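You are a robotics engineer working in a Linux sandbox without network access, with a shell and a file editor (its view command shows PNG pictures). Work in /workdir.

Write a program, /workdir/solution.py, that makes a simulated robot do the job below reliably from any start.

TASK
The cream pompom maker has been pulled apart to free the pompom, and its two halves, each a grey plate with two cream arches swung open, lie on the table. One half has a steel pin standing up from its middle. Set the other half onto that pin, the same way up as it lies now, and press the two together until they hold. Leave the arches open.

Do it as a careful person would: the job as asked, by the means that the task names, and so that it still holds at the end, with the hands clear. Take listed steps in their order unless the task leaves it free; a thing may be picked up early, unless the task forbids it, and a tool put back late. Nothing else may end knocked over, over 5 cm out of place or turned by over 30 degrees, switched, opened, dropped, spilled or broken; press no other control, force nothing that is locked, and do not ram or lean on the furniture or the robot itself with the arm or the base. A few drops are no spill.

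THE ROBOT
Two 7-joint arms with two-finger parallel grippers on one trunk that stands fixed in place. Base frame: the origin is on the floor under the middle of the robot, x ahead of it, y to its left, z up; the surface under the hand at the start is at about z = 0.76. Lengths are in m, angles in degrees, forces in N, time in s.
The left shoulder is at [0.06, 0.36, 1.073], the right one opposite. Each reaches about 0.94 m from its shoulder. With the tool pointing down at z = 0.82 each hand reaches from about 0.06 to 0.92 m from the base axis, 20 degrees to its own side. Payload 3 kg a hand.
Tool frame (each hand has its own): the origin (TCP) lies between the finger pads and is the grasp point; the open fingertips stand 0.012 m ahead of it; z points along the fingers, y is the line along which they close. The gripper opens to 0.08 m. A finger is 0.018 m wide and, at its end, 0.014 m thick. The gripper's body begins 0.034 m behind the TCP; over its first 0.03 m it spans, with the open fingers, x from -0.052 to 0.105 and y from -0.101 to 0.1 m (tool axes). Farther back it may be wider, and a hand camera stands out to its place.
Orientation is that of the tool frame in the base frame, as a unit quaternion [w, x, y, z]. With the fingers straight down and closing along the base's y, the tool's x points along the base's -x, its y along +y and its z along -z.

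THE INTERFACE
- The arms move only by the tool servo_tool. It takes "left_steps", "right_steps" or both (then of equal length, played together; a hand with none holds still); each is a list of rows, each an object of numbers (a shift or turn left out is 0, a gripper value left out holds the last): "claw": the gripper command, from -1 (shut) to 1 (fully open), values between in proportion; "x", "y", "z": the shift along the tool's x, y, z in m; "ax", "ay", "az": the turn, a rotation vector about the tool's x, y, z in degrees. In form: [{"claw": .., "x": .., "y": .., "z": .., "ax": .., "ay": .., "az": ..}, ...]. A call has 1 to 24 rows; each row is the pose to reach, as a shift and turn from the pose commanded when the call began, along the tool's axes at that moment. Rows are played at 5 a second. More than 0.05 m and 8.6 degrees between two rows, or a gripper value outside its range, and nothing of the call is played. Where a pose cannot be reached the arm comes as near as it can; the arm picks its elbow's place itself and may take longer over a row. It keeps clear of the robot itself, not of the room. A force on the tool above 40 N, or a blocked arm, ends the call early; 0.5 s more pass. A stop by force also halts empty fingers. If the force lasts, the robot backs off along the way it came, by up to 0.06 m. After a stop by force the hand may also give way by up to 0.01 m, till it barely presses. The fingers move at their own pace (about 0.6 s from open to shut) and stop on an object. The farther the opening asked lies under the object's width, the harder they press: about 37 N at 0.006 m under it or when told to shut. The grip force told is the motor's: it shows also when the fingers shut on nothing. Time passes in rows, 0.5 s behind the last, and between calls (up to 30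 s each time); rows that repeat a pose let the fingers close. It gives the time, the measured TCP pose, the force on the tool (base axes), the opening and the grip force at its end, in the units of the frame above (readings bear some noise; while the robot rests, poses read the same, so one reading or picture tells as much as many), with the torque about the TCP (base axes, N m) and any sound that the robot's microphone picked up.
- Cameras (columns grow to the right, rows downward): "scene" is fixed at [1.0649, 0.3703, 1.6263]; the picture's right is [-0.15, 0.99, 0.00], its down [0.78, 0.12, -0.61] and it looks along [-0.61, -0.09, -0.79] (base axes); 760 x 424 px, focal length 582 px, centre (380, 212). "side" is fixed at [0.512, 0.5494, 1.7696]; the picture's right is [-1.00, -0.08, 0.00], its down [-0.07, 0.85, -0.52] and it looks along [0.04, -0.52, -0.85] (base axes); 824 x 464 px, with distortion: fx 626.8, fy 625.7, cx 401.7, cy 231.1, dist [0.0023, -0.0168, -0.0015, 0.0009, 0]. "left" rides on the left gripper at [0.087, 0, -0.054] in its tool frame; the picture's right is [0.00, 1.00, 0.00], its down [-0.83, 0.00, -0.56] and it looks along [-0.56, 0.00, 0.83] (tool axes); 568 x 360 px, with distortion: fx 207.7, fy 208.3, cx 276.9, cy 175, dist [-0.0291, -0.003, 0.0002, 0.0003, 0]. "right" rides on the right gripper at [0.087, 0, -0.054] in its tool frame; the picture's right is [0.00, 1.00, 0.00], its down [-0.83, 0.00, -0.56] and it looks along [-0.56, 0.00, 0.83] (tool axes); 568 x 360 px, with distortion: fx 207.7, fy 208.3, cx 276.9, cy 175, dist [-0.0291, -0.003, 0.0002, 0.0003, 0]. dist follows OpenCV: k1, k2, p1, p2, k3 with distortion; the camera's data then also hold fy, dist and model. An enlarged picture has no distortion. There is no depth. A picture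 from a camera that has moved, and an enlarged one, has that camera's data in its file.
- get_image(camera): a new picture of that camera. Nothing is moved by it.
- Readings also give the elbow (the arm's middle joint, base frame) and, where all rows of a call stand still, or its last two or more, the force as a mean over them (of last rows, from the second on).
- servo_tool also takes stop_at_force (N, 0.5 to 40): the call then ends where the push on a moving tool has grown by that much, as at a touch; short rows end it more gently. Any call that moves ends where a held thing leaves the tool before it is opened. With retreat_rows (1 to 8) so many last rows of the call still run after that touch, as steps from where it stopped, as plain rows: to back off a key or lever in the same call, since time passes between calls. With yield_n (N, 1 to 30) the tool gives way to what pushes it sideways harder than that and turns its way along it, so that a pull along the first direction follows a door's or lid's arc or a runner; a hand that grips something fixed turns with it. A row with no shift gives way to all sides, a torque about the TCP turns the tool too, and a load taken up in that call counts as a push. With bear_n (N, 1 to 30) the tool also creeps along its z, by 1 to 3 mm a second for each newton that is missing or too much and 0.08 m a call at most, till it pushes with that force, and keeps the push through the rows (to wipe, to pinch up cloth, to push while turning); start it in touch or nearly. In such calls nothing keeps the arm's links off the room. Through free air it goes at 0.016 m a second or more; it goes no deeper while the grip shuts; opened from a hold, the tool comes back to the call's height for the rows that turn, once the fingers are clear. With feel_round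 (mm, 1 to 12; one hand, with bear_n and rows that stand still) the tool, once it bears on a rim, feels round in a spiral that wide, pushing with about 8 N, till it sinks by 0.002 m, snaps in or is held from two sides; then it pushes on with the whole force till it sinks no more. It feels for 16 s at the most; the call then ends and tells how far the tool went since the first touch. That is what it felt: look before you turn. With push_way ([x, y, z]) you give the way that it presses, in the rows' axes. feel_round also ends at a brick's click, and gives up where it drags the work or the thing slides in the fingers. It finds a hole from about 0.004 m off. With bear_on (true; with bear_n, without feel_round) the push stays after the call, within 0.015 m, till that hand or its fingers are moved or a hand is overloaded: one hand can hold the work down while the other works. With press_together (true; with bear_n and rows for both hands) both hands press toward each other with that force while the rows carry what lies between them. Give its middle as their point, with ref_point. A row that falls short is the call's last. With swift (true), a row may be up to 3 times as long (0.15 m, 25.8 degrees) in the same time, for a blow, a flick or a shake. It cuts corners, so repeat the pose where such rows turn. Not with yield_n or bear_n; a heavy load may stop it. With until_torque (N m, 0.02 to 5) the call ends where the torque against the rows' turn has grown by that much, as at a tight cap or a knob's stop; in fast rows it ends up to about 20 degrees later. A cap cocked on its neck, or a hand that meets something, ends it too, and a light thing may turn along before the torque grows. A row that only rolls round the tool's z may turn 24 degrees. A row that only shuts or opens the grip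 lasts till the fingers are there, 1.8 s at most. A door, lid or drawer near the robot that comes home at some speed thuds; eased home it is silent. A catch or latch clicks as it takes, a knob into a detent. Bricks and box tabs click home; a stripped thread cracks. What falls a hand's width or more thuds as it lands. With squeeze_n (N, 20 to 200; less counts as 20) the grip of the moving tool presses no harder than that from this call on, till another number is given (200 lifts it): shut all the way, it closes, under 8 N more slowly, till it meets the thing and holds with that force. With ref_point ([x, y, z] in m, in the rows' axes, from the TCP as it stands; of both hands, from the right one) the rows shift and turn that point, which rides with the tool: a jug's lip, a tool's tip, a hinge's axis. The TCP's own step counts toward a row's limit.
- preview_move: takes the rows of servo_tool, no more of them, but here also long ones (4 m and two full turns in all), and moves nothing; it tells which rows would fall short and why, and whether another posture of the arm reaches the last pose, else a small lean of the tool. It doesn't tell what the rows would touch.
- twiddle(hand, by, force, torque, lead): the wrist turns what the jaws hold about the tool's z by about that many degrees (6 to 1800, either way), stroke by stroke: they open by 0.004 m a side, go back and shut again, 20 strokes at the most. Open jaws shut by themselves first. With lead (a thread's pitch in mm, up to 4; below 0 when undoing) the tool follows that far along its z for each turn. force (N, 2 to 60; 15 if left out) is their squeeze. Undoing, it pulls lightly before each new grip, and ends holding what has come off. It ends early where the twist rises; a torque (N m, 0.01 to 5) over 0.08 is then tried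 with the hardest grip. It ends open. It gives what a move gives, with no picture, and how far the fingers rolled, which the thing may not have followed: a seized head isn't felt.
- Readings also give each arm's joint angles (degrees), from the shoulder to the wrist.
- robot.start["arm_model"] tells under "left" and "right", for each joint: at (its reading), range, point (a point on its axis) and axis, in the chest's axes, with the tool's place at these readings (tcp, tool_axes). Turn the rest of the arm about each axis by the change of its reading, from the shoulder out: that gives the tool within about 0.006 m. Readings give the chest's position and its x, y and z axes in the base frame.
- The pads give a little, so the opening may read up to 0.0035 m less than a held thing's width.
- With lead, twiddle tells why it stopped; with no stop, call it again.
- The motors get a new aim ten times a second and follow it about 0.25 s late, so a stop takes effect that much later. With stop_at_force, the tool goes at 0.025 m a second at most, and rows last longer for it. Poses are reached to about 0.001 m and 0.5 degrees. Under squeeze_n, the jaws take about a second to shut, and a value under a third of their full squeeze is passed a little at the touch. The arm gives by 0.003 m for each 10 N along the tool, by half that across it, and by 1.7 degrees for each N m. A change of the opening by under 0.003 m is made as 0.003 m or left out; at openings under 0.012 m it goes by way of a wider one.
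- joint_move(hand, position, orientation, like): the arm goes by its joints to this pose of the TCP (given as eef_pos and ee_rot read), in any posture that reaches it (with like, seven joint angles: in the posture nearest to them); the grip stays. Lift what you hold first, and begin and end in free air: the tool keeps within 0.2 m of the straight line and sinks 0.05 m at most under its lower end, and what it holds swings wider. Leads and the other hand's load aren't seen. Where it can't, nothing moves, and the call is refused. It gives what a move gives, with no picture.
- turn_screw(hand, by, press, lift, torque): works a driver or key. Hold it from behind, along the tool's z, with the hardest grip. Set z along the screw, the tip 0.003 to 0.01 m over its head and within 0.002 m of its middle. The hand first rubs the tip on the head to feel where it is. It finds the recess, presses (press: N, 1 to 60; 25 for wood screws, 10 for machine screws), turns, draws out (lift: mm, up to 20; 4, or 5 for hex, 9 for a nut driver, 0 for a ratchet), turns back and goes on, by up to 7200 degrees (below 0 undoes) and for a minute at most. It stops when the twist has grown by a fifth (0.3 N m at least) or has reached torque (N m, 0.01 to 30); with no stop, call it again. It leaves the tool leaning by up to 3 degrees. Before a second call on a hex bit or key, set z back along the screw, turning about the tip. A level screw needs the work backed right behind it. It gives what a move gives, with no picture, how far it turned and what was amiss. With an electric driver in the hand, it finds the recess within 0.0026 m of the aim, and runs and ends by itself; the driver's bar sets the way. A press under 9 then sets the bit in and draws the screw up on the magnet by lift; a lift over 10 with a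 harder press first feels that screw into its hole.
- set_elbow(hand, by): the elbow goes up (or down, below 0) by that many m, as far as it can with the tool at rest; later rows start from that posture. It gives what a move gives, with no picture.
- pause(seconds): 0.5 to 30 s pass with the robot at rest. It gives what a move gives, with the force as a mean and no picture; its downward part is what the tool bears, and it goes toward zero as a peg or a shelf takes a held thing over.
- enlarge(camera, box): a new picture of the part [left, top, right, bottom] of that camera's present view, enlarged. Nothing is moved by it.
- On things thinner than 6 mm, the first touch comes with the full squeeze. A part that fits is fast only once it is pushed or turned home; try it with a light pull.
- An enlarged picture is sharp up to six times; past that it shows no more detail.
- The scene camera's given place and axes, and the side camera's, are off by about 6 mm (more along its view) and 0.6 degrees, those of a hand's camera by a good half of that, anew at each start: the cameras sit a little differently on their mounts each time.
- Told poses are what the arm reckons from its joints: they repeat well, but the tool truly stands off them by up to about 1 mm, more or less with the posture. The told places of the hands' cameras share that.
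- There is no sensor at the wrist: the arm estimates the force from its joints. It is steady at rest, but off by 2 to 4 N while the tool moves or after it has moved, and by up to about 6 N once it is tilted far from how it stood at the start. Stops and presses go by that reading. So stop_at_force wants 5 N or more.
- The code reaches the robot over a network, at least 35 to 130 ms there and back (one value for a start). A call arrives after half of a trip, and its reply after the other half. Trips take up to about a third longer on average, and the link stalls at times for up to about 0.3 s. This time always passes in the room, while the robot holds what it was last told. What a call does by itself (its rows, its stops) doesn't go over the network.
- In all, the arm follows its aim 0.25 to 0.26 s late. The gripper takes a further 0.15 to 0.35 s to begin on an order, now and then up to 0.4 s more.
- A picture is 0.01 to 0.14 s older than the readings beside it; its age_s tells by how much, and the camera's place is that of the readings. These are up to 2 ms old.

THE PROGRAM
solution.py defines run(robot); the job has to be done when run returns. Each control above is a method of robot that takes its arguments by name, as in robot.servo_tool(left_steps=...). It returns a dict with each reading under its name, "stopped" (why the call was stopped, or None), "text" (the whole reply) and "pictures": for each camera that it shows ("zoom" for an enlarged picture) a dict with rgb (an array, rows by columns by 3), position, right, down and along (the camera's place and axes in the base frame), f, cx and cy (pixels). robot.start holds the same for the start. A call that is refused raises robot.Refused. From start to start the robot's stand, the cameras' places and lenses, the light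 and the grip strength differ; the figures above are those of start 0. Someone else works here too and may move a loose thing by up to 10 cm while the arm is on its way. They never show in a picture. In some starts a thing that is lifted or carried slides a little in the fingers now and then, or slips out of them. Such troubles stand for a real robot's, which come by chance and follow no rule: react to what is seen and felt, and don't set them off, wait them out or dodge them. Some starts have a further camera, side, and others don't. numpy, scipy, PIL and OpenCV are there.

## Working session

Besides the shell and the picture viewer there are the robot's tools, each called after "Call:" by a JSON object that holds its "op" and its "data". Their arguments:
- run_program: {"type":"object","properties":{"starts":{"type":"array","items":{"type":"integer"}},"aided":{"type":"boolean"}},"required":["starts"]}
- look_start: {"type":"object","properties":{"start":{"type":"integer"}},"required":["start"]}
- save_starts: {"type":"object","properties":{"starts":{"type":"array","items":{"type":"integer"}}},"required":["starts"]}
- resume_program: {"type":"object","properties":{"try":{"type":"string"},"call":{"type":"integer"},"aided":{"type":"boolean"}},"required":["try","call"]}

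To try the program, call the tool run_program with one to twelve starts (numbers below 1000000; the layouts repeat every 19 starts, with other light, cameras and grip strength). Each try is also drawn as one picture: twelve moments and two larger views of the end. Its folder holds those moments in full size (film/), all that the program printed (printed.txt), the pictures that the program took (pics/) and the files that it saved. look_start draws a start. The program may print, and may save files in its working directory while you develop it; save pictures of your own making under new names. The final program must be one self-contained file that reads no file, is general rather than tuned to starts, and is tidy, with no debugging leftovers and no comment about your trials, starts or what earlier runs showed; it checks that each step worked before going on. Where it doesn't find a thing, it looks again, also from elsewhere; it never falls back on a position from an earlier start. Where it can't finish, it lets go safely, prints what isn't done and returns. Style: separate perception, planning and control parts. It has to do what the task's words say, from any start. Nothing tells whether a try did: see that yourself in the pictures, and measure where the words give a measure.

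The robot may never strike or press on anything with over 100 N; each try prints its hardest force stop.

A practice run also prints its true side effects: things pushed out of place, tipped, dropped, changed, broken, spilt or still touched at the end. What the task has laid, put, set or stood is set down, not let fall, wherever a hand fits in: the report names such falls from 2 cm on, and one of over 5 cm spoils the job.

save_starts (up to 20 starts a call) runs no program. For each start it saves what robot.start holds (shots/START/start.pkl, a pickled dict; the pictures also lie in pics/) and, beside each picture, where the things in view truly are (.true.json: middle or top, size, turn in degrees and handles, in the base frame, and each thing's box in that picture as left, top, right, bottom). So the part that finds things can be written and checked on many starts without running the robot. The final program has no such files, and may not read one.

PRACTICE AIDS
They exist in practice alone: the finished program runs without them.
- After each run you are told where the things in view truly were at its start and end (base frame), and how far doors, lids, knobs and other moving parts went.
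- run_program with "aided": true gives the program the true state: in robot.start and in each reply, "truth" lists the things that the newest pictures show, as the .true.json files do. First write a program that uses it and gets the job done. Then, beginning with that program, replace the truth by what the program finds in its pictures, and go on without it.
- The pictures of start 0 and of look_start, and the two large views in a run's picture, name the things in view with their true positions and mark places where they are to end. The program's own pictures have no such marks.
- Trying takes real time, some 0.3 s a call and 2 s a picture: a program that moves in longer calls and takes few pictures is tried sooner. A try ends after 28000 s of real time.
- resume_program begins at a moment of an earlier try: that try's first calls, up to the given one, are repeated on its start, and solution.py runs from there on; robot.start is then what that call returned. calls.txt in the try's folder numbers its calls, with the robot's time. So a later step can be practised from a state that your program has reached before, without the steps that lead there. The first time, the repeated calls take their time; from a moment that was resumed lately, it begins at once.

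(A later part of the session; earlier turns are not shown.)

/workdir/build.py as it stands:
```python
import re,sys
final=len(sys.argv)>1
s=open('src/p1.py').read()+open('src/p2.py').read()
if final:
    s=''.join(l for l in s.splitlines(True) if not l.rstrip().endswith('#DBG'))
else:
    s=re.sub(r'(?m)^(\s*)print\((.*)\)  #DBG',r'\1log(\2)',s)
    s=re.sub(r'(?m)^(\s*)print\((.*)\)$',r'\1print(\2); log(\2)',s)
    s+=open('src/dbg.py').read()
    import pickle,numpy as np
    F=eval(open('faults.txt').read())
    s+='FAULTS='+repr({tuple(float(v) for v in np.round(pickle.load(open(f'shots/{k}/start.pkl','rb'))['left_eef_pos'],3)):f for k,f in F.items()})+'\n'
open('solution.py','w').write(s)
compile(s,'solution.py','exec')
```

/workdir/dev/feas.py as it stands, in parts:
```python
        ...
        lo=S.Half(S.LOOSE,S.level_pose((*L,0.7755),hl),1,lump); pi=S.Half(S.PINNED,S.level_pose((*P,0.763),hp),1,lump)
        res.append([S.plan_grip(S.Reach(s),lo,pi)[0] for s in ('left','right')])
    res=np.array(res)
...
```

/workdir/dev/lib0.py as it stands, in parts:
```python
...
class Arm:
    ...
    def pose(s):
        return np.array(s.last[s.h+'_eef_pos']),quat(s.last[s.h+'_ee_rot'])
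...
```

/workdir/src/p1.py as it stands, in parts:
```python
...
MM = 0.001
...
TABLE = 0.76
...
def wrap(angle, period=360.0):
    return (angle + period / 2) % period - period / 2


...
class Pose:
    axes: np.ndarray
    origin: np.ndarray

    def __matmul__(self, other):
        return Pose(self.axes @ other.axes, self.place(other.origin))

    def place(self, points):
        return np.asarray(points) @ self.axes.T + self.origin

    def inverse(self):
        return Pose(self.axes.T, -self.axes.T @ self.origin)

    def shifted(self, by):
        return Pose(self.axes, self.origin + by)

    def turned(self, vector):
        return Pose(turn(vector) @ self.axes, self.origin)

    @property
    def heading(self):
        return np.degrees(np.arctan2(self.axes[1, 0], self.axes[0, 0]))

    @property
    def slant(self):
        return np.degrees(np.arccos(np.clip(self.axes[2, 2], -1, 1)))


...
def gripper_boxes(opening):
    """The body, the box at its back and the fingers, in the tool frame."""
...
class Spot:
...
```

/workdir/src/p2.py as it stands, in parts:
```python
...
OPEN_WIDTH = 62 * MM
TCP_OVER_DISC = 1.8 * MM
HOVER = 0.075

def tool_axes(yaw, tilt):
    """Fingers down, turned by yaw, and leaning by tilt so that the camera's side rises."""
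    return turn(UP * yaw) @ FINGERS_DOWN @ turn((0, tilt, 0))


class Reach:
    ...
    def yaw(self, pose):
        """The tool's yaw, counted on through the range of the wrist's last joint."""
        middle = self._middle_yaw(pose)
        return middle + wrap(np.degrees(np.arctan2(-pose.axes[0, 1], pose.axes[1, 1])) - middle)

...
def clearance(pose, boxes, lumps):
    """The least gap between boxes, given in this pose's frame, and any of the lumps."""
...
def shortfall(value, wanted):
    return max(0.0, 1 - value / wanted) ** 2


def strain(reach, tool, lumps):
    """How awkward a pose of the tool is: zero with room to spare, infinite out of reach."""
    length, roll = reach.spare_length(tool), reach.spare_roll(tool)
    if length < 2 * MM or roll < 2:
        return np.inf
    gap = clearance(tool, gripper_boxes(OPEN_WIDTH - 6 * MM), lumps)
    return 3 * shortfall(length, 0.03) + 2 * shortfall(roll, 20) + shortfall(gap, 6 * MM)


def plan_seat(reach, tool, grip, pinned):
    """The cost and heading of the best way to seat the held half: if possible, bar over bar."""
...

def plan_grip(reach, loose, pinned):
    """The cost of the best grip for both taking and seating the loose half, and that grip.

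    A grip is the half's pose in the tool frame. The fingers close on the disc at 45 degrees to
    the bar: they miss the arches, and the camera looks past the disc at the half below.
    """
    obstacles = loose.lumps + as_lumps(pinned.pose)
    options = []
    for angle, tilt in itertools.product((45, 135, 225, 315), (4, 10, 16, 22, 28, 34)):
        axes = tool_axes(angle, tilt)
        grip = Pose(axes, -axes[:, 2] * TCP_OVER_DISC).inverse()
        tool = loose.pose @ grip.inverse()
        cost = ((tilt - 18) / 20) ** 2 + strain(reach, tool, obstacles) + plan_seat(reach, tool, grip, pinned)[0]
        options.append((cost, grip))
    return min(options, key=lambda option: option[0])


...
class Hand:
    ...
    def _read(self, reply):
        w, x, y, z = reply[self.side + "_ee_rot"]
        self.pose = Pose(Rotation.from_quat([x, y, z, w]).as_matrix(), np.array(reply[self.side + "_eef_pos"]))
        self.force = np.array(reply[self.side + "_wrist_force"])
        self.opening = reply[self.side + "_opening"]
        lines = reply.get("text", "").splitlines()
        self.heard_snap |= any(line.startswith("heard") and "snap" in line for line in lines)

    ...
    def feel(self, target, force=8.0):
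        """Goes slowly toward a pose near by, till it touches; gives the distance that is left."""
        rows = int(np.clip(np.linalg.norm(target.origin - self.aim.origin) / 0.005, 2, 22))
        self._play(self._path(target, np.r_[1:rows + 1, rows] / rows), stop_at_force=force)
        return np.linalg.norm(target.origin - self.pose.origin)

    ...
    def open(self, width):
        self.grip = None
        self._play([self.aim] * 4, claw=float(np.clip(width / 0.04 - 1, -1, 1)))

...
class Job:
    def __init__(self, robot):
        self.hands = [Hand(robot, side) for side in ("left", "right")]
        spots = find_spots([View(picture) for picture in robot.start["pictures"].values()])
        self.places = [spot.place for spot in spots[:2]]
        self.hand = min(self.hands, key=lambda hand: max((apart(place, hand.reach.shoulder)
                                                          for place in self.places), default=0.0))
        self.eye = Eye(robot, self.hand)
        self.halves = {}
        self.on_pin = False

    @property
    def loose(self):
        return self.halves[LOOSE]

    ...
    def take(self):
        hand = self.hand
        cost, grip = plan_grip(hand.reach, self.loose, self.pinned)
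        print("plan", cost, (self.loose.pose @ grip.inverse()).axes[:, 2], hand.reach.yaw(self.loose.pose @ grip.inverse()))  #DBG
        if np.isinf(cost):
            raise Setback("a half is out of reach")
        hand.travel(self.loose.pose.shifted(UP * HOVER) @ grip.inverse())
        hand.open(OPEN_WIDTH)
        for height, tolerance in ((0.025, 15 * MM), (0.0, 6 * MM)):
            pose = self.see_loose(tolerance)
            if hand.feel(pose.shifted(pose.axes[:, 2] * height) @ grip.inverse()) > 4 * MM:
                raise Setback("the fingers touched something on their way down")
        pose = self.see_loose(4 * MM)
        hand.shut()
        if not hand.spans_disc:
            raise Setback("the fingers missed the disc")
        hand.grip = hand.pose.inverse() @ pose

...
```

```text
truly, at the start (base frame, m): cream first upper arch middle [0.605, -0.123, 0.765], turned to 172.0 degrees (shut 0.0, open 180.0); pompom maker half middle [0.6, 0.46, 0.785], turned -78.0 degrees; pompom maker half middle [0.6, -0.04, 0.768], turned -90.0 degrees; red first upper arch middle [0.594, 0.455, 0.782], turned to 0.0 degrees (shut 0.0, open 180.0); red second upper arch middle [0.606, 0.465, 0.782], turned to -0.0 degrees (shut 0.0, open 180.0); red first lower arch middle [0.594, 0.455, 0.771], turned to 0.0 degrees (shut 0.0, open 180.0); red second lower arch middle [0.606, 0.465, 0.771], turned to -0.0 degrees (shut 0.0, open 180.0); cream second upper arch middle [0.597, 0.043, 0.765], turned to 168.0 degrees (shut 0.0, open 180.0); pompom tie middle [0.719, 0.405, 0.764]; pompom middle [0.746, 0.452, 0.78]; loose yarn middle [0.707, -0.321, 0.773]; cream second lower arch middle [0.639, 0.16, 0.772], turned to 168.0 degrees (shut 0.0, open 180.0); pompom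 maker half middle [0.615, 0.605, 0.785], turned -98.0 degrees; orange first upper arch middle [0.599, 0.604, 0.781], turned to 0.0 degrees (shut 0.0, open 180.0); orange first lower arch middle [0.599, 0.604, 0.772], turned to 0.0 degrees (shut 0.0, open 180.0); orange second upper arch middle [0.631, 0.606, 0.781], turned to -0.0 degrees (shut 0.0, open 180.0)
truly, at the end (base frame, m): cream pompom maker pin middle [0.72, 0.163, 0.781], turned to -0.6 degrees (shut 0.0, open 360.0); pompom maker half middle [0.72, 0.163, 0.785], turned 1.0 degrees; pompom middle [0.709, 0.098, 0.786]; pompom maker middle [0.72, 0.163, 0.768], turned 2.0 degrees; cream first upper arch middle [0.803, 0.17, 0.781], turned to 172.0 degrees (shut 0.0, open 180.0); cream second upper arch middle [0.637, 0.159, 0.781], turned to 168.0 degrees (shut 0.0, open 180.0); cream first lower arch middle [0.803, 0.171, 0.772], turned to 172.0 degrees (shut 0.0, open 180.0); cream second lower arch middle [0.637, 0.158, 0.772], turned to 168.0 degrees (shut 0.0, open 180.0); long pompom tie middle [0.759, 0.094, 0.765]; short pompom tie middle [0.755, 0.094, 0.763]; yarn snippet middle [0.758, 0.248, 0.761], turned -98.0 degrees; pompom hanging loop middle [0.725, 0.049, 0.765]; pompom tie middle [0.719, 0.405, 0.764]; cereal bowl middle [0.97, 0.09, 0.794], turned -90.0 degrees; index card middle [0.575, -0.455, 0.761], turned -87.0 degrees; pompom middle [0.746, 0.452, 0.78]
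truly, parts that move: cream first upper arch turns from 0 (shut) to 180 (open) degrees: 172 at the start, 172 to 172 on the way, 172 at the end; red first upper arch turns from 0 (shut) to 180 (open) degrees: 0 at the start, 0 to 0 on the way, 0 at the end; red second upper arch turns from 0 (shut) to 180 (open) degrees: -0 at the start, -0 to -0 on the way, -0 at the end; red first lower arch turns from 0 (shut) to 180 (open) degrees: 0 at the start, 0 to 0 on the way, 0 at the end; red second lower arch turns from 0 (shut) to 180 (open) degrees: -0 at the start, -0 to -0 on the way, -0 at the end; cream second upper arch turns from 0 (shut) to 180 (open) degrees: 168 at the start, 168 to 168 on the way, 168 at the end; cream second lower arch turns from 0 (shut) to 180 (open) degrees: 168 at the start, 168 to 168 on the way, 168 at the end; orange first upper arch turns from 0 (shut) to 180 (open) degrees: 0 at the start, 0 to 0 on the way, 0 at the end
Setback: the hub has missed the pin.
Done: the halves are pressed together and hold.

start 7: the program ran to its end; ended at 90 s after 66 calls; force stops 0; side effects: none; picture: runs/018_start7/film.png
truly, at the start (base frame, m): pompom maker half middle [0.65, 0.41, 0.785], turned -78.0 degrees; red first upper arch middle [0.644, 0.405, 0.782], turned to 0.0 degrees (shut 0.0, open 180.0); red second upper arch middle [0.656, 0.415, 0.782], turned to -0.0 degrees (shut 0.0, open 180.0); red first lower arch middle [0.644, 0.405, 0.771], turned to 0.0 degrees (shut 0.0, open 180.0); red second lower arch middle [0.656, 0.415, 0.771], turned to -0.0 degrees (shut 0.0, open 180.0); pompom maker middle [0.65, 0.41, 0.768], turned -78.0 degrees; pompom tie middle [0.769, 0.355, 0.764]; cream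 second lower arch middle [0.689, 0.11, 0.772], turned to 168.0 degrees (shut 0.0, open 180.0); pompom middle [0.796, 0.402, 0.78]; pompom maker middle [0.772, 0.114, 0.768], turned 1.0 degrees; pompom middle [0.759, 0.048, 0.786]; loose yarn middle [0.757, -0.371, 0.773]; cream first upper arch middle [0.655, -0.173, 0.765], turned to 172.0 degrees (shut 0.0, open 180.0); pompom maker half middle [0.665, 0.555, 0.785], turned -98.0 degrees; orange first upper arch middle [0.649, 0.554, 0.781], turned to 0.0 degrees (shut 0.0, open 180.0); orange first lower arch middle [0.649, 0.554, 0.772], turned to 0.0 degrees (shut 0.0, open 180.0)
truly, at the end (base frame, m): pompom maker half middle [0.772, 0.115, 0.785], turned 1.0 degrees; pompom middle [0.759, 0.048, 0.786]; pompom maker middle [0.772, 0.115, 0.768], turned 0.0 degrees; cream second upper arch middle [0.689, 0.11, 0.781], turned to 168.0 degrees (shut 0.0, open 180.0); cream first upper arch middle [0.855, 0.122, 0.781], turned to 172.0 degrees (shut 0.0, open 180.0); cream second lower arch middle [0.689, 0.112, 0.772], turned to 168.0 degrees (shut 0.0, open 180.0); cream first lower arch middle [0.855, 0.12, 0.772], turned to 172.0 degrees (shut 0.0, open 180.0); long pompom tie middle [0.809, 0.044, 0.765]; short pompom tie middle [0.805, 0.044, 0.763]; yarn snippet middle [0.808, 0.198, 0.761], turned -98.0 degrees; pompom hanging loop middle [0.775, -0.001, 0.765]; pompom tie middle [0.769, 0.355, 0.764]; cereal bowl middle [1.02, 0.04, 0.794], turned -90.0 degrees; pompom middle [0.796, 0.402, 0.78]; index card middle [0.625, -0.505, 0.761], turned -87.0 degrees; pompom maker half middle [0.65, 0.41, 0.785], turned -78.0 degrees
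truly, parts that move: red first upper arch turns from 0 (shut) to 180 (open) degrees: 0 at the start, 0 to 0 on the way, 0 at the end; red second upper arch turns from 0 (shut) to 180 (open) degrees: -0 at the start, -0 to -0 on the way, -0 at the end; red first lower arch turns from 0 (shut) to 180 (open) degrees: 0 at the start, 0 to 0 on the way, 0 at the end; red second lower arch turns from 0 (shut) to 180 (open) degrees: -0 at the start, -0 to -0 on the way, -0 at the end; cream second lower arch turns from 0 (shut) to 180 (open) degrees: 168 at the start, 168 to 168 on the way, 168 at the end; cream first upper arch turns from 0 (shut) to 180 (open) degrees: 172 at the start, 172 to 172 on the way, 172 at the end; orange first upper arch turns from 0 (shut) to 180 (open) degrees: 0 at the start, 0 to 0 on the way, 0 at the end; orange first lower arch turns from 0 (shut) to 180 (open) degrees: 0 at the start, 0 to 0 on the way, 0 at the end
Setback: the hub has missed the pin.
Done: the halves are pressed together and hold.

start 8: the program ran to its end; ended at 322 s after 219 calls; force stops 0; side effects: none; picture: runs/018_start8/film.png
truly, at the start (base frame, m): pompom maker half middle [0.7, 0.41, 0.785], turned -78.0 degrees; red first upper arch middle [0.694, 0.405, 0.782], turned to 0.0 degrees (shut 0.0, open 180.0); red second upper arch middle [0.706, 0.415, 0.782], turned to -0.0 degrees (shut 0.0, open 180.0); red first lower arch middle [0.694, 0.405, 0.771], turned to 0.0 degrees (shut 0.0, open 180.0); red second lower arch middle [0.706, 0.415, 0.771], turned to -0.0 degrees (shut 0.0, open 180.0); cream first upper arch middle [0.705, -0.173, 0.765], turned to 172.0 degrees (shut 0.0, open 180.0); pompom maker middle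 [0.7, 0.41, 0.768], turned -78.0 degrees; yarn snippet middle [0.77, 0.35, 0.761], turned 4.0 degrees; pompom maker half middle [0.7, -0.09, 0.768], turned -90.0 degrees; pompom tie middle [0.819, 0.355, 0.764]; cream second lower arch middle [0.739, 0.11, 0.772], turned to 168.0 degrees (shut 0.0, open 180.0); loose yarn middle [0.807, -0.371, 0.773]; pompom middle [0.846, 0.402, 0.78]; pompom maker half middle [0.715, 0.555, 0.785], turned -98.0 degrees; orange first upper arch middle [0.699, 0.554, 0.781], turned to 0.0 degrees (shut 0.0, open 180.0); index card middle [0.675, -0.505, 0.761], turned -87.0 degrees
truly, at the end (base frame, m): cream pompom maker pin middle [0.822, 0.116, 0.781], turned to -0.0 degrees (shut 0.0, open 360.0); pompom maker half middle [0.756, 0.019, 0.773], turned -53.0 degrees; pompom middle [0.809, 0.048, 0.786]; cream second upper arch middle [0.706, 0.087, 0.772], turned to 166.2 degrees (shut 0.0, open 180.0); pompom hanging loop middle [0.826, -0.001, 0.765]; cream first upper arch middle [0.812, -0.041, 0.77], turned to 176.6 degrees (shut 0.0, open 180.0); cream second lower arch middle [0.739, 0.113, 0.772], turned to 167.9 degrees (shut 0.0, open 180.0); short pompom tie middle [0.855, 0.044, 0.763]; long pompom tie middle [0.859, 0.044, 0.765]; pompom maker middle [0.822, 0.116, 0.768], turned 0.0 degrees; cream first lower arch middle [0.905, 0.122, 0.772], turned to 172.0 degrees (shut 0.0, open 180.0); yarn snippet middle [0.858, 0.198, 0.761], turned -98.0 degrees; cereal bowl middle [1.07, 0.04, 0.794], turned -90.0 degrees; yarn snippet middle [0.77, 0.35, 0.761], turned 4.0 degrees; pompom tie middle [0.819, 0.355, 0.764]; index card middle [0.675, -0.505, 0.761], turned -87.0 degrees
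truly, parts that move: red first upper arch turns from 0 (shut) to 180 (open) degrees: 0 at the start, 0 to 0 on the way, 0 at the end; red second upper arch turns from 0 (shut) to 180 (open) degrees: -0 at the start, -0 to -0 on the way, -0 at the end; red first lower arch turns from 0 (shut) to 180 (open) degrees: 0 at the start, 0 to 0 on the way, 0 at the end; red second lower arch turns from 0 (shut) to 180 (open) degrees: -0 at the start, -0 to -0 on the way, -0 at the end; cream first upper arch turns from 0 (shut) to 180 (open) degrees: 172 at the start, 172 to 176.6 on the way, 176.6 at the end; cream second lower arch turns from 0 (shut) to 180 (open) degrees: 168 at the start, 167.9 to 168 on the way, 167.9 at the end; orange first upper arch turns from 0 (shut) to 180 (open) degrees: 0 at the start, 0 to 0 on the way, 0 at the end; orange first lower arch turns from 0 (shut) to 180 (open) degrees: 0 at the start, 0 to 0 on the way, 0 at the end
Setback: the half has slipped out of the fingers.
Setback: the fingers touched something on their way down.
Setback: the fingers touched something on their way down.
Setback: the fingers touched something on their way down.
Setback: the fingers touched something on their way down.
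Setback: the fingers touched something on their way down.
Setback: the fingers touched something on their way down.
Setback: the fingers touched something on their way down.
Not done: the halves are not known to be pressed together.

start 9: the program ran to its end; ended at 441 s after 242 calls; force stops 0; side effects: none; picture: runs/018_start9/film.png
truly, at the start (base frame, m): cream first upper arch middle [0.605, -0.123, 0.765], turned to 172.0 degrees (shut 0.0, open 180.0); loose yarn middle [0.707, -0.321, 0.773]; pompom maker half middle [0.6, -0.04, 0.768], turned -90.0 degrees; pompom maker half middle [0.6, 0.46, 0.785], turned -78.0 degrees; red first upper arch middle [0.594, 0.455, 0.782], turned to 0.0 degrees (shut 0.0, open 180.0); red second upper arch middle [0.606, 0.465, 0.782], turned to -0.0 degrees (shut 0.0, open 180.0); red first lower arch middle [0.594, 0.455, 0.771], turned to 0.0 degrees (shut 0.0, open 180.0); red second lower arch middle [0.606, 0.465, 0.771], turned to -0.0 degrees (shut 0.0, open 180.0); cream second lower arch middle [0.639, 0.16, 0.772], turned to 168.0 degrees (shut 0.0, open 180.0); index card middle [0.575, -0.455, 0.761], turned -87.0 degrees; pompom tie middle [0.719, 0.405, 0.764]; rubber stamp middle [0.68, -0.495, 0.798], turned -84.0 degrees; cream second upper arch middle [0.597, 0.043, 0.765], turned to 168.0 degrees (shut 0.0, open 180.0); yarn winder spindle middle [0.775, -0.485, 0.83], turned to 0.0 degrees (shut 0.0, open 360.0); pompom maker middle [0.722, 0.164, 0.768], turned 1.0 degrees; pompom middle [0.746, 0.452, 0.78]
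truly, at the end (base frame, m): cream pompom maker pin middle [0.721, 0.174, 0.781], turned to -0.0 degrees (shut 0.0, open 360.0); loose yarn middle [0.707, -0.321, 0.773]; index card middle [0.575, -0.455, 0.761], turned -87.0 degrees; pompom hanging loop middle [0.727, 0.05, 0.765]; pompom middle [0.709, 0.098, 0.786]; ink pad middle [0.615, -0.6, 0.768], turned -90.0 degrees; short pompom tie middle [0.755, 0.094, 0.763]; long pompom tie middle [0.758, 0.094, 0.765]; cream second upper arch middle [0.612, 0.16, 0.794], turned to 167.8 degrees (shut 0.0, open 180.0); rubber stamp middle [0.68, -0.495, 0.798], turned -84.0 degrees; pompom maker half middle [0.694, 0.152, 0.78], turned -4.0 degrees; cream second lower arch middle [0.638, 0.164, 0.772], turned to 168.0 degrees (shut 0.0, open 180.0); cream first upper arch middle [0.776, 0.141, 0.773], turned to 170.9 degrees (shut 0.0, open 180.0); pompom maker middle [0.721, 0.174, 0.768], turned 5.0 degrees; kitchen scale tare button middle [0.939, -0.255, 0.779], slid to -0.0 (shut 0.0, open 0.002); yarn winder spindle middle [0.775, -0.485, 0.83], turned to 0.0 degrees (shut 0.0, open 360.0)
truly, parts that move: cream first upper arch turns from 0 (shut) to 180 (open) degrees: 172 at the start, 170.9 to 172 on the way, 170.9 at the end; red first upper arch turns from 0 (shut) to 180 (open) degrees: 0 at the start, 0 to 0 on the way, 0 at the end; red second upper arch turns from 0 (shut) to 180 (open) degrees: -0 at the start, -0 to -0 on the way, -0 at the end; red first lower arch turns from 0 (shut) to 180 (open) degrees: 0 at the start, 0 to 0 on the way, 0 at the end; red second lower arch turns from 0 (shut) to 180 (open) degrees: -0 at the start, -0 to -0 on the way, -0 at the end; cream second lower arch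 turns from 0 (shut) to 180 (open) degrees: 168 at the start, 168 to 168 on the way, 168 at the end; cream second upper arch turns from 0 (shut) to 180 (open) degrees: 168 at the start, 167.8 to 168 on the way, 167.8 at the end; yarn winder spindle turns from 0 (shut) to 360 (open) degrees: 0 at the start, 0 to 0 on the way, 0 at the end
Setback: the half has slipped out of the fingers.
Setback: the loose half is not where it seemed to be.
Setback: not found: the loose half.
Setback: not found: the loose half.
Setback: not found: the loose half.
Setback: not found: the loose half.
Setback: not found: the loose half.
Setback: not found: the loose half.
Not done: the halves are not known to be pressed together.

start 10: the program ran to its end; ended at 257 s after 151 calls; force stops 0; side effects: none; picture: runs/018_start10/film.png
truly, at the start (base frame, m): cream first upper arch middle [0.655, -0.173, 0.765], turned to 172.0 degrees (shut 0.0, open 180.0); cream second lower arch middle [0.689, 0.11, 0.772], turned to 168.0 degrees (shut 0.0, open 180.0); pompom maker half middle [0.65, -0.09, 0.768], turned -90.0 degrees; pompom maker half middle [0.65, 0.41, 0.785], turned -78.0 degrees; red first upper arch middle [0.644, 0.405, 0.782], turned to 0.0 degrees (shut 0.0, open 180.0); red first lower arch middle [0.644, 0.405, 0.771], turned to 0.0 degrees (shut 0.0, open 180.0); red second upper arch middle [0.656, 0.415, 0.782], turned to -0.0 degrees (shut 0.0, open 180.0); cream second upper arch middle [0.647, -0.007, 0.765], turned to 168.0 degrees (shut 0.0, open 180.0); red second lower arch middle [0.656, 0.415, 0.771], turned to -0.0 degrees (shut 0.0, open 180.0); pompom maker middle [0.65, 0.41, 0.768], turned -78.0 degrees; pompom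 middle [0.759, 0.048, 0.786]; pompom maker middle [0.772, 0.114, 0.768], turned 1.0 degrees; loose yarn middle [0.757, -0.371, 0.773]; pompom tie middle [0.769, 0.355, 0.764]; short pompom tie middle [0.805, 0.044, 0.763]; pompom hanging loop middle [0.775, -0.001, 0.765]
truly, at the end (base frame, m): pompom maker half middle [0.768, 0.115, 0.78], turned -40.0 degrees; pompom middle [0.759, 0.045, 0.786]; pompom maker middle [0.777, 0.11, 0.768], turned 2.0 degrees; cream first upper arch middle [0.834, 0.065, 0.784], turned to 171.0 degrees (shut 0.0, open 180.0); cream second lower arch middle [0.694, 0.102, 0.772], turned to 170.6 degrees (shut 0.0, open 180.0); cream second upper arch middle [0.703, 0.166, 0.768], turned to 169.4 degrees (shut 0.0, open 180.0); short pompom tie middle [0.805, 0.043, 0.763]; long pompom tie middle [0.809, 0.043, 0.765]; cream first lower arch middle [0.859, 0.119, 0.772], turned to 172.1 degrees (shut 0.0, open 180.0); yarn snippet middle [0.808, 0.198, 0.761], turned -98.0 degrees; pompom hanging loop middle [0.775, -0.004, 0.765]; pompom tie middle [0.769, 0.355, 0.764]; yarn snippet middle [0.72, 0.35, 0.761], turned 4.0 degrees; cereal bowl middle [1.02, 0.04, 0.794], turned -90.0 degrees; pompom middle [0.796, 0.402, 0.78]; pompom maker half middle [0.65, 0.41, 0.785], turned -78.0 degrees
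truly, parts that move: cream first upper arch turns from 0 (shut) to 180 (open) degrees: 172 at the start, 171 to 172 on the way, 171 at the end; cream second lower arch turns from 0 (shut) to 180 (open) degrees: 168 at the start, 167.5 to 170.6 on the way, 170.6 at the end; red first upper arch turns from 0 (shut) to 180 (open) degrees: 0 at the start, 0 to 0 on the way, 0 at the end; red first lower arch turns from 0 (shut) to 180 (open) degrees: 0 at the start, 0 to 0 on the way, 0 at the end; red second upper arch turns from 0 (shut) to 180 (open) degrees: -0 at the start, -0 to -0 on the way, -0 at the end; cream second upper arch turns from 0 (shut) to 180 (open) degrees: 168 at the start, 168 to 169.4 on the way, 169.4 at the end; red second lower arch turns from 0 (shut) to 180 (open) degrees: -0 at the start, -0 to -0 on the way, -0 at the end; cream first lower arch turns from 0 (shut) to 180 (open) degrees: 172 at the start, 172 to 172.2 on the way, 172.1 at the end
Setback: the half has slipped out of the fingers.
Setback: the fingers touched something on their way down.
Setback: the fingers touched something on their way down.
Setback: the fingers touched something on their way down.
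Setback: the fingers touched something on their way down.
Setback: the fingers touched something on their way down.
Setback: the fingers touched something on their way down.
Setback: the fingers touched something on their way down.
Not done: the halves are not known to be pressed together.

start 11: the program ran to its end; ended at 93 s after 69 calls; force stops 0; side effects: none; picture: runs/018_start11/film.png
truly, at the start (base frame, m): cream first upper arch middle [0.705, -0.173, 0.765], turned to 172.0 degrees (shut 0.0, open 180.0); pompom maker half middle [0.7, -0.09, 0.768], turned -90.0 degrees; cream second upper arch middle [0.697, -0.007, 0.765], turned to 168.0 degrees (shut 0.0, open 180.0); loose yarn middle [0.807, -0.371, 0.773]; index card middle [0.675, -0.505, 0.761], turned -87.0 degrees; pompom maker half middle [0.7, 0.41, 0.785], turned -78.0 degrees; red first upper arch middle [0.694, 0.405, 0.782], turned to 0.0 degrees (shut 0.0, open 180.0); red first lower arch middle [0.694, 0.405, 0.771], turned to 0.0 degrees (shut 0.0, open 180.0); pompom hanging loop middle [0.825, -0.001, 0.765]; red second upper arch middle [0.706, 0.415, 0.782], turned to -0.0 degrees (shut 0.0, open 180.0); cream second lower arch middle [0.739, 0.11, 0.772], turned to 168.0 degrees (shut 0.0, open 180.0); red second lower arch middle [0.706, 0.415, 0.771], turned to -0.0 degrees (shut 0.0, open 180.0); pompom middle [0.809, 0.048, 0.786]; rubber stamp middle [0.78, -0.545, 0.798], turned -84.0 degrees; short pompom tie middle [0.855, 0.044, 0.763]; long pompom tie middle [0.859, 0.044, 0.765]
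truly, at the end (base frame, m): pompom maker half middle [0.822, 0.114, 0.785], turned 1.0 degrees; pompom middle [0.809, 0.048, 0.786]; pompom maker middle [0.822, 0.114, 0.768], turned 1.0 degrees; cream first upper arch middle [0.905, 0.121, 0.781], turned to 172.0 degrees (shut 0.0, open 180.0); cream second upper arch middle [0.739, 0.11, 0.781], turned to 168.1 degrees (shut 0.0, open 180.0); cream first lower arch middle [0.905, 0.121, 0.772], turned to 172.0 degrees (shut 0.0, open 180.0); cream second lower arch middle [0.739, 0.11, 0.772], turned to 168.0 degrees (shut 0.0, open 180.0); long pompom tie middle [0.859, 0.044, 0.765]; short pompom tie middle [0.855, 0.044, 0.763]; yarn snippet middle [0.858, 0.198, 0.761], turned -98.0 degrees; pompom hanging loop middle [0.825, -0.001, 0.765]; pompom tie middle [0.818, 0.355, 0.764]; cereal bowl middle [1.07, 0.04, 0.794], turned -90.0 degrees; pompom middle [0.846, 0.402, 0.78]; pompom maker half middle [0.7, 0.41, 0.785], turned -78.0 degrees; red first upper arch middle [0.694, 0.405, 0.782], turned to 0.0 degrees (shut 0.0, open 180.0)
truly, parts that move: cream first upper arch turns from 0 (shut) to 180 (open) degrees: 172 at the start, 172 to 172.1 on the way, 172 at the end; cream second upper arch turns from 0 (shut) to 180 (open) degrees: 168 at the start, 168 to 168.1 on the way, 168.1 at the end; red first upper arch turns from 0 (shut) to 180 (open) degrees: 0 at the start, 0 to 0 on the way, 0 at the end; red first lower arch turns from 0 (shut) to 180 (open) degrees: 0 at the start, 0 to 0 on the way, 0 at the end; red second upper arch turns from 0 (shut) to 180 (open) degrees: -0 at the start, -0 to -0 on the way, -0 at the end; cream second lower arch turns from 0 (shut) to 180 (open) degrees: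 168 at the start, 168 to 168 on the way, 168 at the end; red second lower arch turns from 0 (shut) to 180 (open) degrees: -0 at the start, -0 to -0 on the way, -0 at the end; cream first lower arch turns from 0 (shut) to 180 (open) degrees: 172 at the start, 172 to 172 on the way, 172 at the end
Setback: the hub has missed the pin.
Done: the halves are pressed together and hold.
```

```bash
cd /workdir && for s in 8 9 10; do echo == $s; grep -v '^t=' runs/018_start$s/log.txt | cut -c1-170 | sed -n '8,34p'; done; cat dev/mont.py; ls runs/018_start8/film
```

```text
== 8
view 6 [('half ', 0.96)]
noted half with the pin [822.2 116.  763. ] 1.0 0.2 0.96 [(array([805.9,  50. , 788. ]), 34)]
view 7 [('loose', 0.96)]
noted loose half [700.7 -88.3 776.2] 90.2 1.0 0.96 [(array([810.8,  55.2, 788. ]), 35)]
plan 0.35277288389119954 [ 0.2 -0.2 -1. ] -224.84474280789806
view 8 [('loose', 0.96)]
view 9 [('loose', 0.94)]
view 10 [('loose', 0.91)]
seat 0.2960890421050413 -179.02044391019962
Setback: the half has slipped out of the fingers.
view 11 [('half ', 0.9)]
view 12 [None]
view 13 [None]
view 14 [None]
view 15 [('loose', 0.92)]
view 16 [('half ', 0.95)]
noted half with the pin [822.5 118.  763.6] 0.4 0.4 0.95 [(array([810.8,  48.5, 788. ]), 29)]
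view 17 [('loose', 0.93)]
noted loose half [754.   19.6 780.4] 126.6 22.8 0.93 [(array([809.8,  52.6, 788. ]), 33)]
plan 0.14060417079559395 [ 0.6  0.2 -0.8] -186.4309494550414
view 18 [('loose', 0.91)]
view 19 [('loose', 0.91)]
Setback: the fingers touched something on their way down.
view 20 [None]
view 21 [('loose', 0.9)]
view 22 [None]
view 23 [None]
== 9
view 6 [('half ', 0.98)]
noted half with the pin [721.8 162.6 762.6] 0.6 0.6 0.98 [(array([705.5,  97. , 788. ]), 34)]
view 7 [('loose', 0.98)]
noted loose half [599.4 -41.4 775.1] 89.8 0.8 0.98 [(array([709.6, 101. , 788. ]), 34)]
plan 0.1613150958345508 [-0.2  0.2 -1. ] -45.166313237403145
view 8 [('loose', 0.98)]
view 9 [('loose', 0.96)]
view 10 [('loose', 0.96)]
seat 0.15101654577615375 -179.3772557366727
Setback: the half has slipped out of the fingers.
view 11 [('loose', 0.79)]
view 12 [('half ', 0.78)]
Setback: the loose half is not where it seemed to be.
view 13 [('half ', 0.72)]
view 14 [('half ', 0.77)]
view 15 [None]
view 16 [None]
view 17 [('half ', 0.51)]
view 18 [None]
view 19 [None]
view 20 [('half ', 0.72)]
view 21 [None]
view 22 [None]
view 23 [None]
view 24 [None]
view 25 [None]
view 26 [None]
== 10
view 6 [('half ', 0.97)]
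noted half with the pin [771.9 113.5 763.3] 0.9 0.5 0.97 [(array([755.5,  47.4, 788. ]), 34)]
view 7 [('loose', 0.97)]
noted loose half [649.8 -91.2 776.3] 90.1 0.8 0.97 [(array([760.7,  53.2, 788. ]), 35)]
plan 0.22260831972403683 [ 0.2 -0.2 -1. ] -224.9233573328126
view 8 [('loose', 0.98)]
view 9 [('loose', 0.97)]
view 10 [('loose', 0.95)]
seat 0.1712713338695032 -179.07547197333903
Setback: the half has slipped out of the fingers.
view 11 [('loose', 0.74)]
view 12 [('loose', 0.92)]
noted loose half [763.3 118.  787.9] 142.7 8.8 0.92 [(array([756.3,  44.2, 788. ]), 34)]
plan 5.085984058778599 [ 0.1  0.1 -1. ] -81.95976369793172
view 13 [('loose', 0.97)]
view 14 [('loose', 0.93)]
Setback: the fingers touched something on their way down.
view 15 [('loose', 0.95)]
view 16 [('loose', 0.9)]
noted loose half [764.1 117.5 788.1] 142.3 8.8 0.9 [(array([756.4,  44.6, 788. ]), 34)]
plan 4.966543364905879 [ 0.1  0.1 -1. ] -82.31811180302651
view 17 [('loose', 0.98)]
view 18 [('loose', 0.93)]
Setback: the fingers touched something on their way down.
view 19 [('loose', 0.95)]
view 20 [('loose', 0.91)]
noted loose half [764.6 116.7 788. ] 141.9 8.9 0.91 [(array([756.6,  44.5, 788. ]), 34)]
import sys,pickle,cv2,numpy as np
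def tile(ims,w=568,h=380,n=3):
    out=[]
    for im in ims:
        s=min(w/im.shape[1],h/im.shape[0]); r=cv2.resize(im,None,fx=s,fy=s,interpolation=cv2.INTER_CUBIC if s>1 else cv2.INTER_AREA)
        c=np.zeros((h,w,3),np.uint8); c[:min(h,r.shape[0]),:min(w,r.shape[1])]=r[:h,:w]; out.append(c)
    while len(out)%n: out.append(out[0]*0)
    return np.vstack([np.hstack(out[i:i+n]) for i in range(0,len(out),n)])
if __name__=='__main__':
    ims=[cv2.imread(f) for f in sys.argv[2:]]
    cv2.imwrite(sys.argv[1],tile(ims))
00_0s.png
01_24s.png
02_50s.png
03_81s.png
04_100s.png
05_121s.png
06_147s.png
07_176s.png
08_206s.png
09_248s.png
10_286s.png
11_322s.png
```

```bash
cd /workdir && python3 dev/mont.py view/m.png runs/018_start8/dbg{17,18,19}.png runs/018_start9/dbg{11,12,14}.png runs/018_start10/dbg{12,13,14}.png; grep -n 'touched' -B3 runs/018_start8/log.txt | cut -c1-140 | head -30;  grep -n 'touched' -B3 runs/018_start10/log.txt | cut -c1-140 | head -16
```

```text
57-t=97.6 l pos [745.7  13.4 804.5] err [ 0.3  0.7 -0.2] [ 0.1 -0.1 -0.1] F [-0.1 -0.4  0.7] open 0.0622 0.1  ["left joints allow a turn abo
58-view 19 [('loose', 0.91)]
59-t=99.7 l pos [752.   17.7 787.4] err [0. 0. 0.] [0. 0. 0.] F [-0.5 -0.3 -0.2] open 0.0622 0.1 stopped in row 5 (left hand): the force on 
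60:Setback: the fingers touched something on their way down.
--
81-t=133.7 l pos [745.1  12.2 804.7] err [-0.2 -0.5  0.1] [-0.1 -0.1  0. ] F [-1.4 -1.5  1.2] open 0.0622 0.0  ["left joints allow a turn ab
82-view 28 [('loose', 0.92)]
83-t=135.8 l pos [751.3  17.5 787.3] err [0. 0. 0.] [0. 0. 0.] F [ 0.2 -2.6  2.1] open 0.0622 0.0 stopped in row 5 (left hand): the force on
84:Setback: the fingers touched something on their way down.
--
105-t=170.0 l pos [745.   11.8 804.8] err [-0.2 -0.8 -0. ] [ 0.4 -0.2 -0.1] F [-1.1 -0.1  1.2] open 0.0622 0.0  ["left joints allow a turn a
106-view 37 [('loose', 0.9)]
107-t=172.1 l pos [750.7  16.4 787.7] err [0. 0. 0.] [0. 0. 0.] F [-0.1 -0.7  0.7] open 0.0622 0.0 stopped in row 6 (left hand): the force o
108:Setback: the fingers touched something on their way down.
--
129-t=206.0 l pos [745.1  12.2 804.6] err [-0.2 -0.  -0.3] [-0.1 -0.2 -0.2] F [-0.8 -1.1  0. ] open 0.0622 0.1  ["left joints allow a turn a
130-view 46 [('loose', 0.91)]
131-t=208.0 l pos [751.6  16.8 787.6] err [0. 0. 0.] [0. 0. 0.] F [-1.8 -0.1  1.4] open 0.0622 0.0 stopped in row 6 (left hand): the force o
132:Setback: the fingers touched something on their way down.
--
153-t=242.4 l pos [744.7  12.6 805.2] err [-0.6  0.2  0.1] [-0.1 -0.1  0.2] F [-1.8 -1.3  1. ] open 0.0622 0.1  ["left joints allow a turn a
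154-view 55 [('loose', 0.92)]
155-t=244.5 l pos [750.3  16.8 787.4] err [0. 0. 0.] [0. 0. 0.] F [-0.4 -0.4  2. ] open 0.0619 0.0 stopped in row 6 (left hand): the force o
156:Setback: the fingers touched something on their way down.
--
177-t=280.3 l pos [745.5  11.8 804.4] err [ 0.1 -0.4 -0.5] [-0.3 -0.3  0. ] F [ 0.1 -1.3  1.5] open 0.0622 0.1  ["left joints allow a turn a
178-view 64 [('loose', 0.91)]
179-t=282.3 l pos [751.2  17.  787.4] err [0. 0. 0.] [0. 0. 0.] F [-0.5 -1.4  2.1] open 0.0622 0.1 stopped in row 5 (left hand): the force o
180:Setback: the fingers touched something on their way down.
--
51-t=83.3 l pos [759.7 117.9 814. ] err [0.2 0.9 0.2] [ 0.1  0.1 -0.1] F [-0.9  0.9  0. ] open 0.0623 0.2  ["left joints allow a turn about 
52-view 14 [('loose', 0.93)]
53-t=85.5 l pos [763.8 118.3 795.4] err [0. 0. 0.] [0. 0. 0.] F [ 0.7 -0.8  1.6] open 0.0622 0.0 stopped in row 5 (left hand): the force on 
54:Setback: the fingers touched something on their way down.
--
67-t=111.4 l pos [760.3 116.6 812.7] err [ 0.1 -0.2 -1.2] [-0.3 -0.   0.3] F [-0.2 -0.6  1.2] open 0.0623 0.0  ["left joints allow a turn ab
68-view 18 [('loose', 0.93)]
69-t=113.5 l pos [764.  116.8 795. ] err [0. 0. 0.] [0. 0. 0.] F [0.5 0.  2.6] open 0.0622 0.1 stopped in row 5 (left hand): the force on th
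70:Setback: the fingers touched something on their way down.
--
83-t=139.3 l pos [761.1 115.7 813.7] err [ 0.3 -0.2 -0.3] [-0.2 -0.1  0.2] F [-0.7 -0.8 -0.4] open 0.0623 0.0  ["left joints allow a turn ab
84-view 22 [('loose', 0.94)]
85-t=141.4 l pos [764.5 115.7 794.6] err [0. 0. 0.] [0. 0. 0.] F [-0.4 -0.5  2.4] open 0.0623 0.1 stopped in row 6 (left hand): the force on
86:Setback: the fingers touched something on their way down.
--
99-t=167.3 l pos [761.8 114.8 813.8] err [ 0.3  0.  -0.1] [-0.1 -0.   0.2] F [1.2 0.4 0.6] open 0.0623 0.0  ["left joints allow a turn about
```

View /workdir/view/m.png

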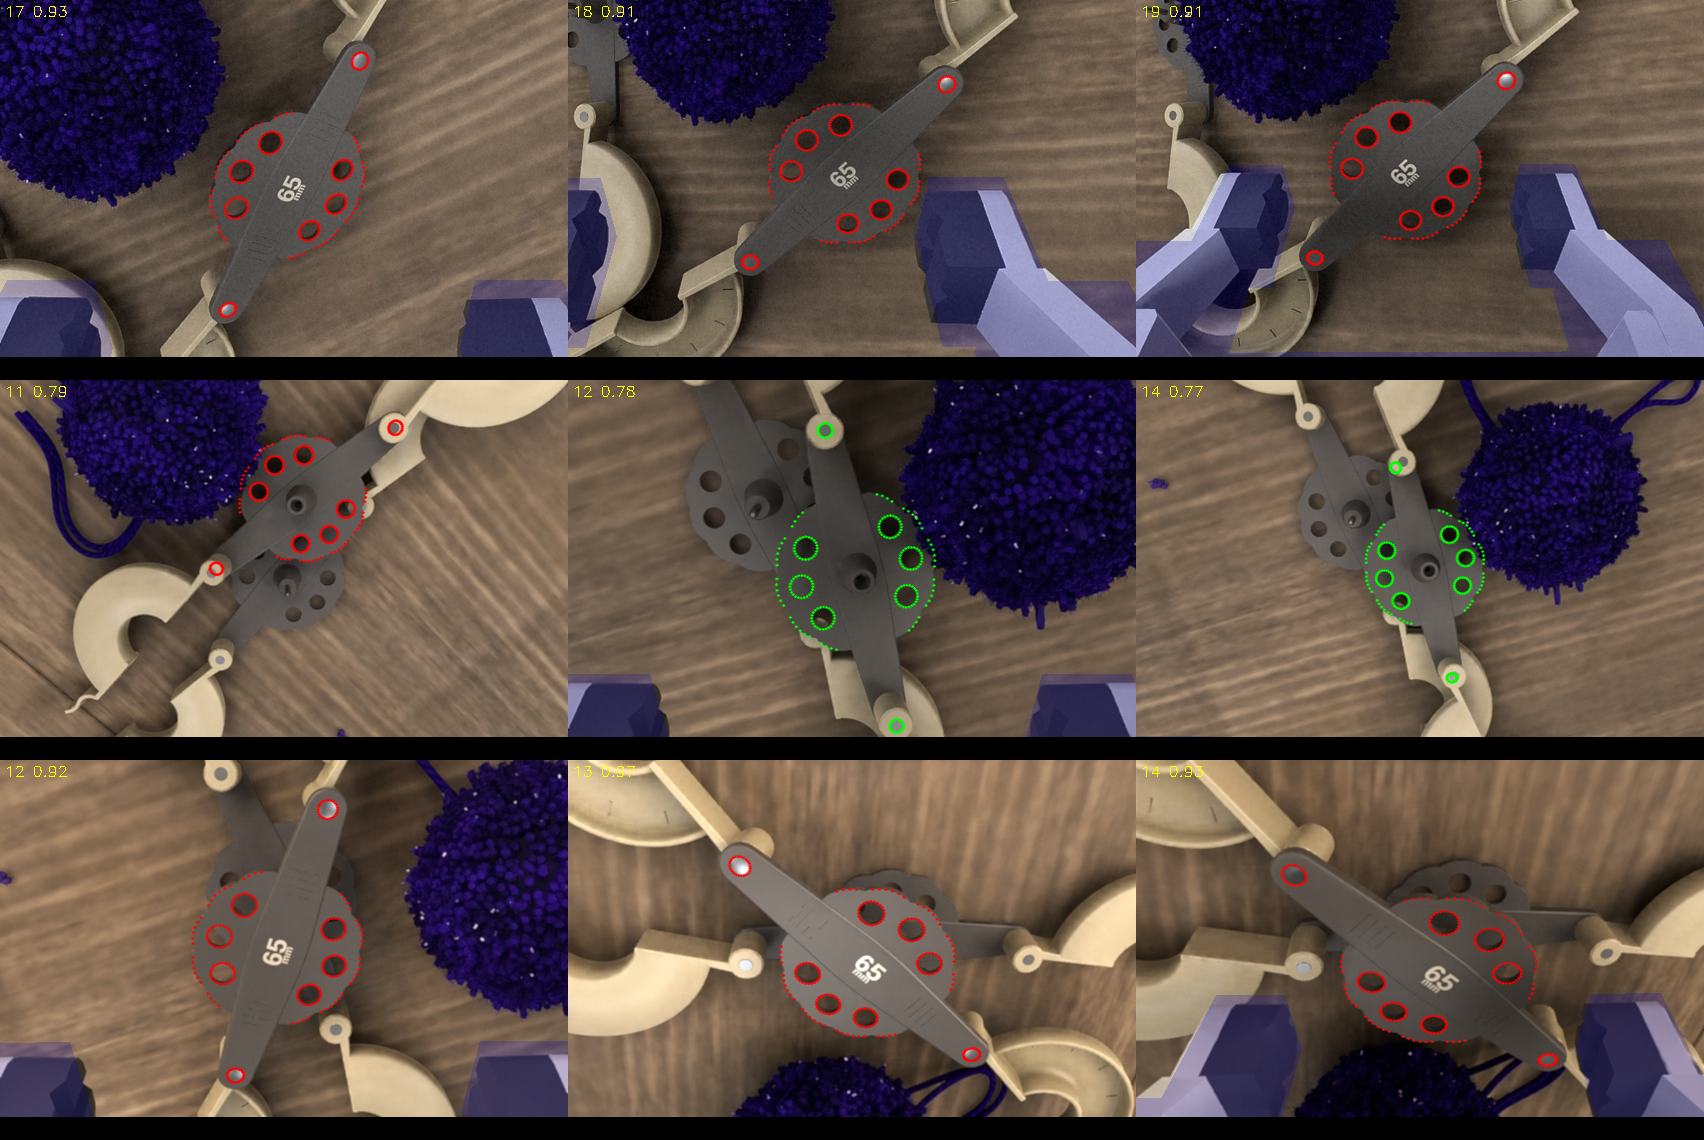

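```bash
cd /workdir && cp src/p2.py src/p2_v2.py && cp src/p1.py src/p1_v2.py && python3 - <<'EOF'
p=open('src/p2.py').read()
def rep(a,b):
    global p
    assert p.count(a)==1,(p.count(a),a)
    p=p.replace(a,b)
rep('''TCP_OVER_DISC = 1.8 * MM
''','''FULL_GRIP, SHALLOW_GRIP, LEAST_GRIP = 1.8 * MM, 6 * MM, 9 * MM   # the disc's top ahead of the TCP
''')
rep('''    gap = clearance(tool, gripper_boxes(OPEN_WIDTH - 6 * MM), lumps)
    return 3 * shortfall(length, 0.03) + 2 * shortfall(roll, 20) + shortfall(gap, 6 * MM)
''','''    boxes = gripper_boxes(OPEN_WIDTH - 6 * MM)
    lowest = tool.origin[2] + (boxes * tool.axes[2, :, None]).min(axis=2).sum(axis=1).min()
    return (3 * shortfall(length, 0.03) + 2 * shortfall(roll, 20)
            + shortfall(clearance(tool, boxes, lumps), 6 * MM) + shortfall(lowest - TABLE, 2 * MM))
''')
rep('''def plan_grip(reach, loose, pinned):
''','''def plan_grip(reach, loose, pinned, blocked_yaws):
''')
rep('''    for angle, tilt in itertools.product((45, 135, 225, 315), (4, 10, 16, 22, 28, 34)):
        axes = tool_axes(angle, tilt)
        grip = Pose(axes, -axes[:, 2] * TCP_OVER_DISC).inverse()
        tool = loose.pose @ grip.inverse()
        cost = ((tilt - 18) / 20) ** 2 + strain(reach, tool, obstacles) + plan_seat(reach, tool, grip, pinned)[0]
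        options.append((cost, grip))
''','''    for angle, tilt, ahead in itertools.product(range(45, 360, 90), range(4, 35, 6), (FULL_GRIP, SHALLOW_GRIP)):
        grip = Pose(tool_axes(angle, tilt).T, np.array([0.0, 0.0, ahead]))
        tool = loose.pose @ grip.inverse()
        cost = (((tilt - 18) / 20) ** 2 + (ahead - FULL_GRIP) / (3 * MM)
                + 5 * sum(abs(wrap(reach.yaw(tool) - yaw)) < 30 for yaw in blocked_yaws)
                + strain(reach, tool, obstacles) + plan_seat(reach, tool, grip, pinned)[0])
        options.append((cost, grip))
''')
rep('''        cost, grip = plan_grip(hand.reach, self.loose, self.pinned)
        print("plan", cost, ''','''        cost, grip = plan_grip(hand.reach, self.loose, self.pinned, self.blocked_yaws)
        print("plan", cost, grip.origin / MM, ''')
rep('''            if hand.feel(pose.shifted(pose.axes[:, 2] * height) @ grip.inverse()) > 4 * MM:
                raise''','''            short = hand.feel(pose.shifted(pose.axes[:, 2] * height) @ grip.inverse())
            if grip.origin[2] + short > LEAST_GRIP:
                self.blocked_yaws.append(hand.reach.yaw(hand.pose))
                raise''')
rep('''        self.halves = {}
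''','''        self.halves = {}
        self.blocked_yaws = []
''')
rep('''        self.force = np.array(reply[self.side + "_wrist_force"])
''','''        self.force = np.array(reply[self.side + "_wrist_force"])  #DBG
''')
open('src/p2.py','w').write(p)
p=open('src/p1.py').read()
rep('''
    @property
    def spot(self):
        return Spot(self.pose.origin[:2], self.pose.heading, self.quality)
''','')
open('src/p1.py','w').write(p)
EOF
sed -i 's/S.plan_grip(S.Reach(s),lo,pi)/S.plan_grip(S.Reach(s),lo,pi,[])/' dev/feas.py
echo "{8:('drop',0.5),10:('drop',0.9),12:('drop',0.55),13:('drop',0.75),14:('drop',0.85),15:('drop',0.4)}" > faults.txt && python3 build.py && echo ok
```

```text
ok
```

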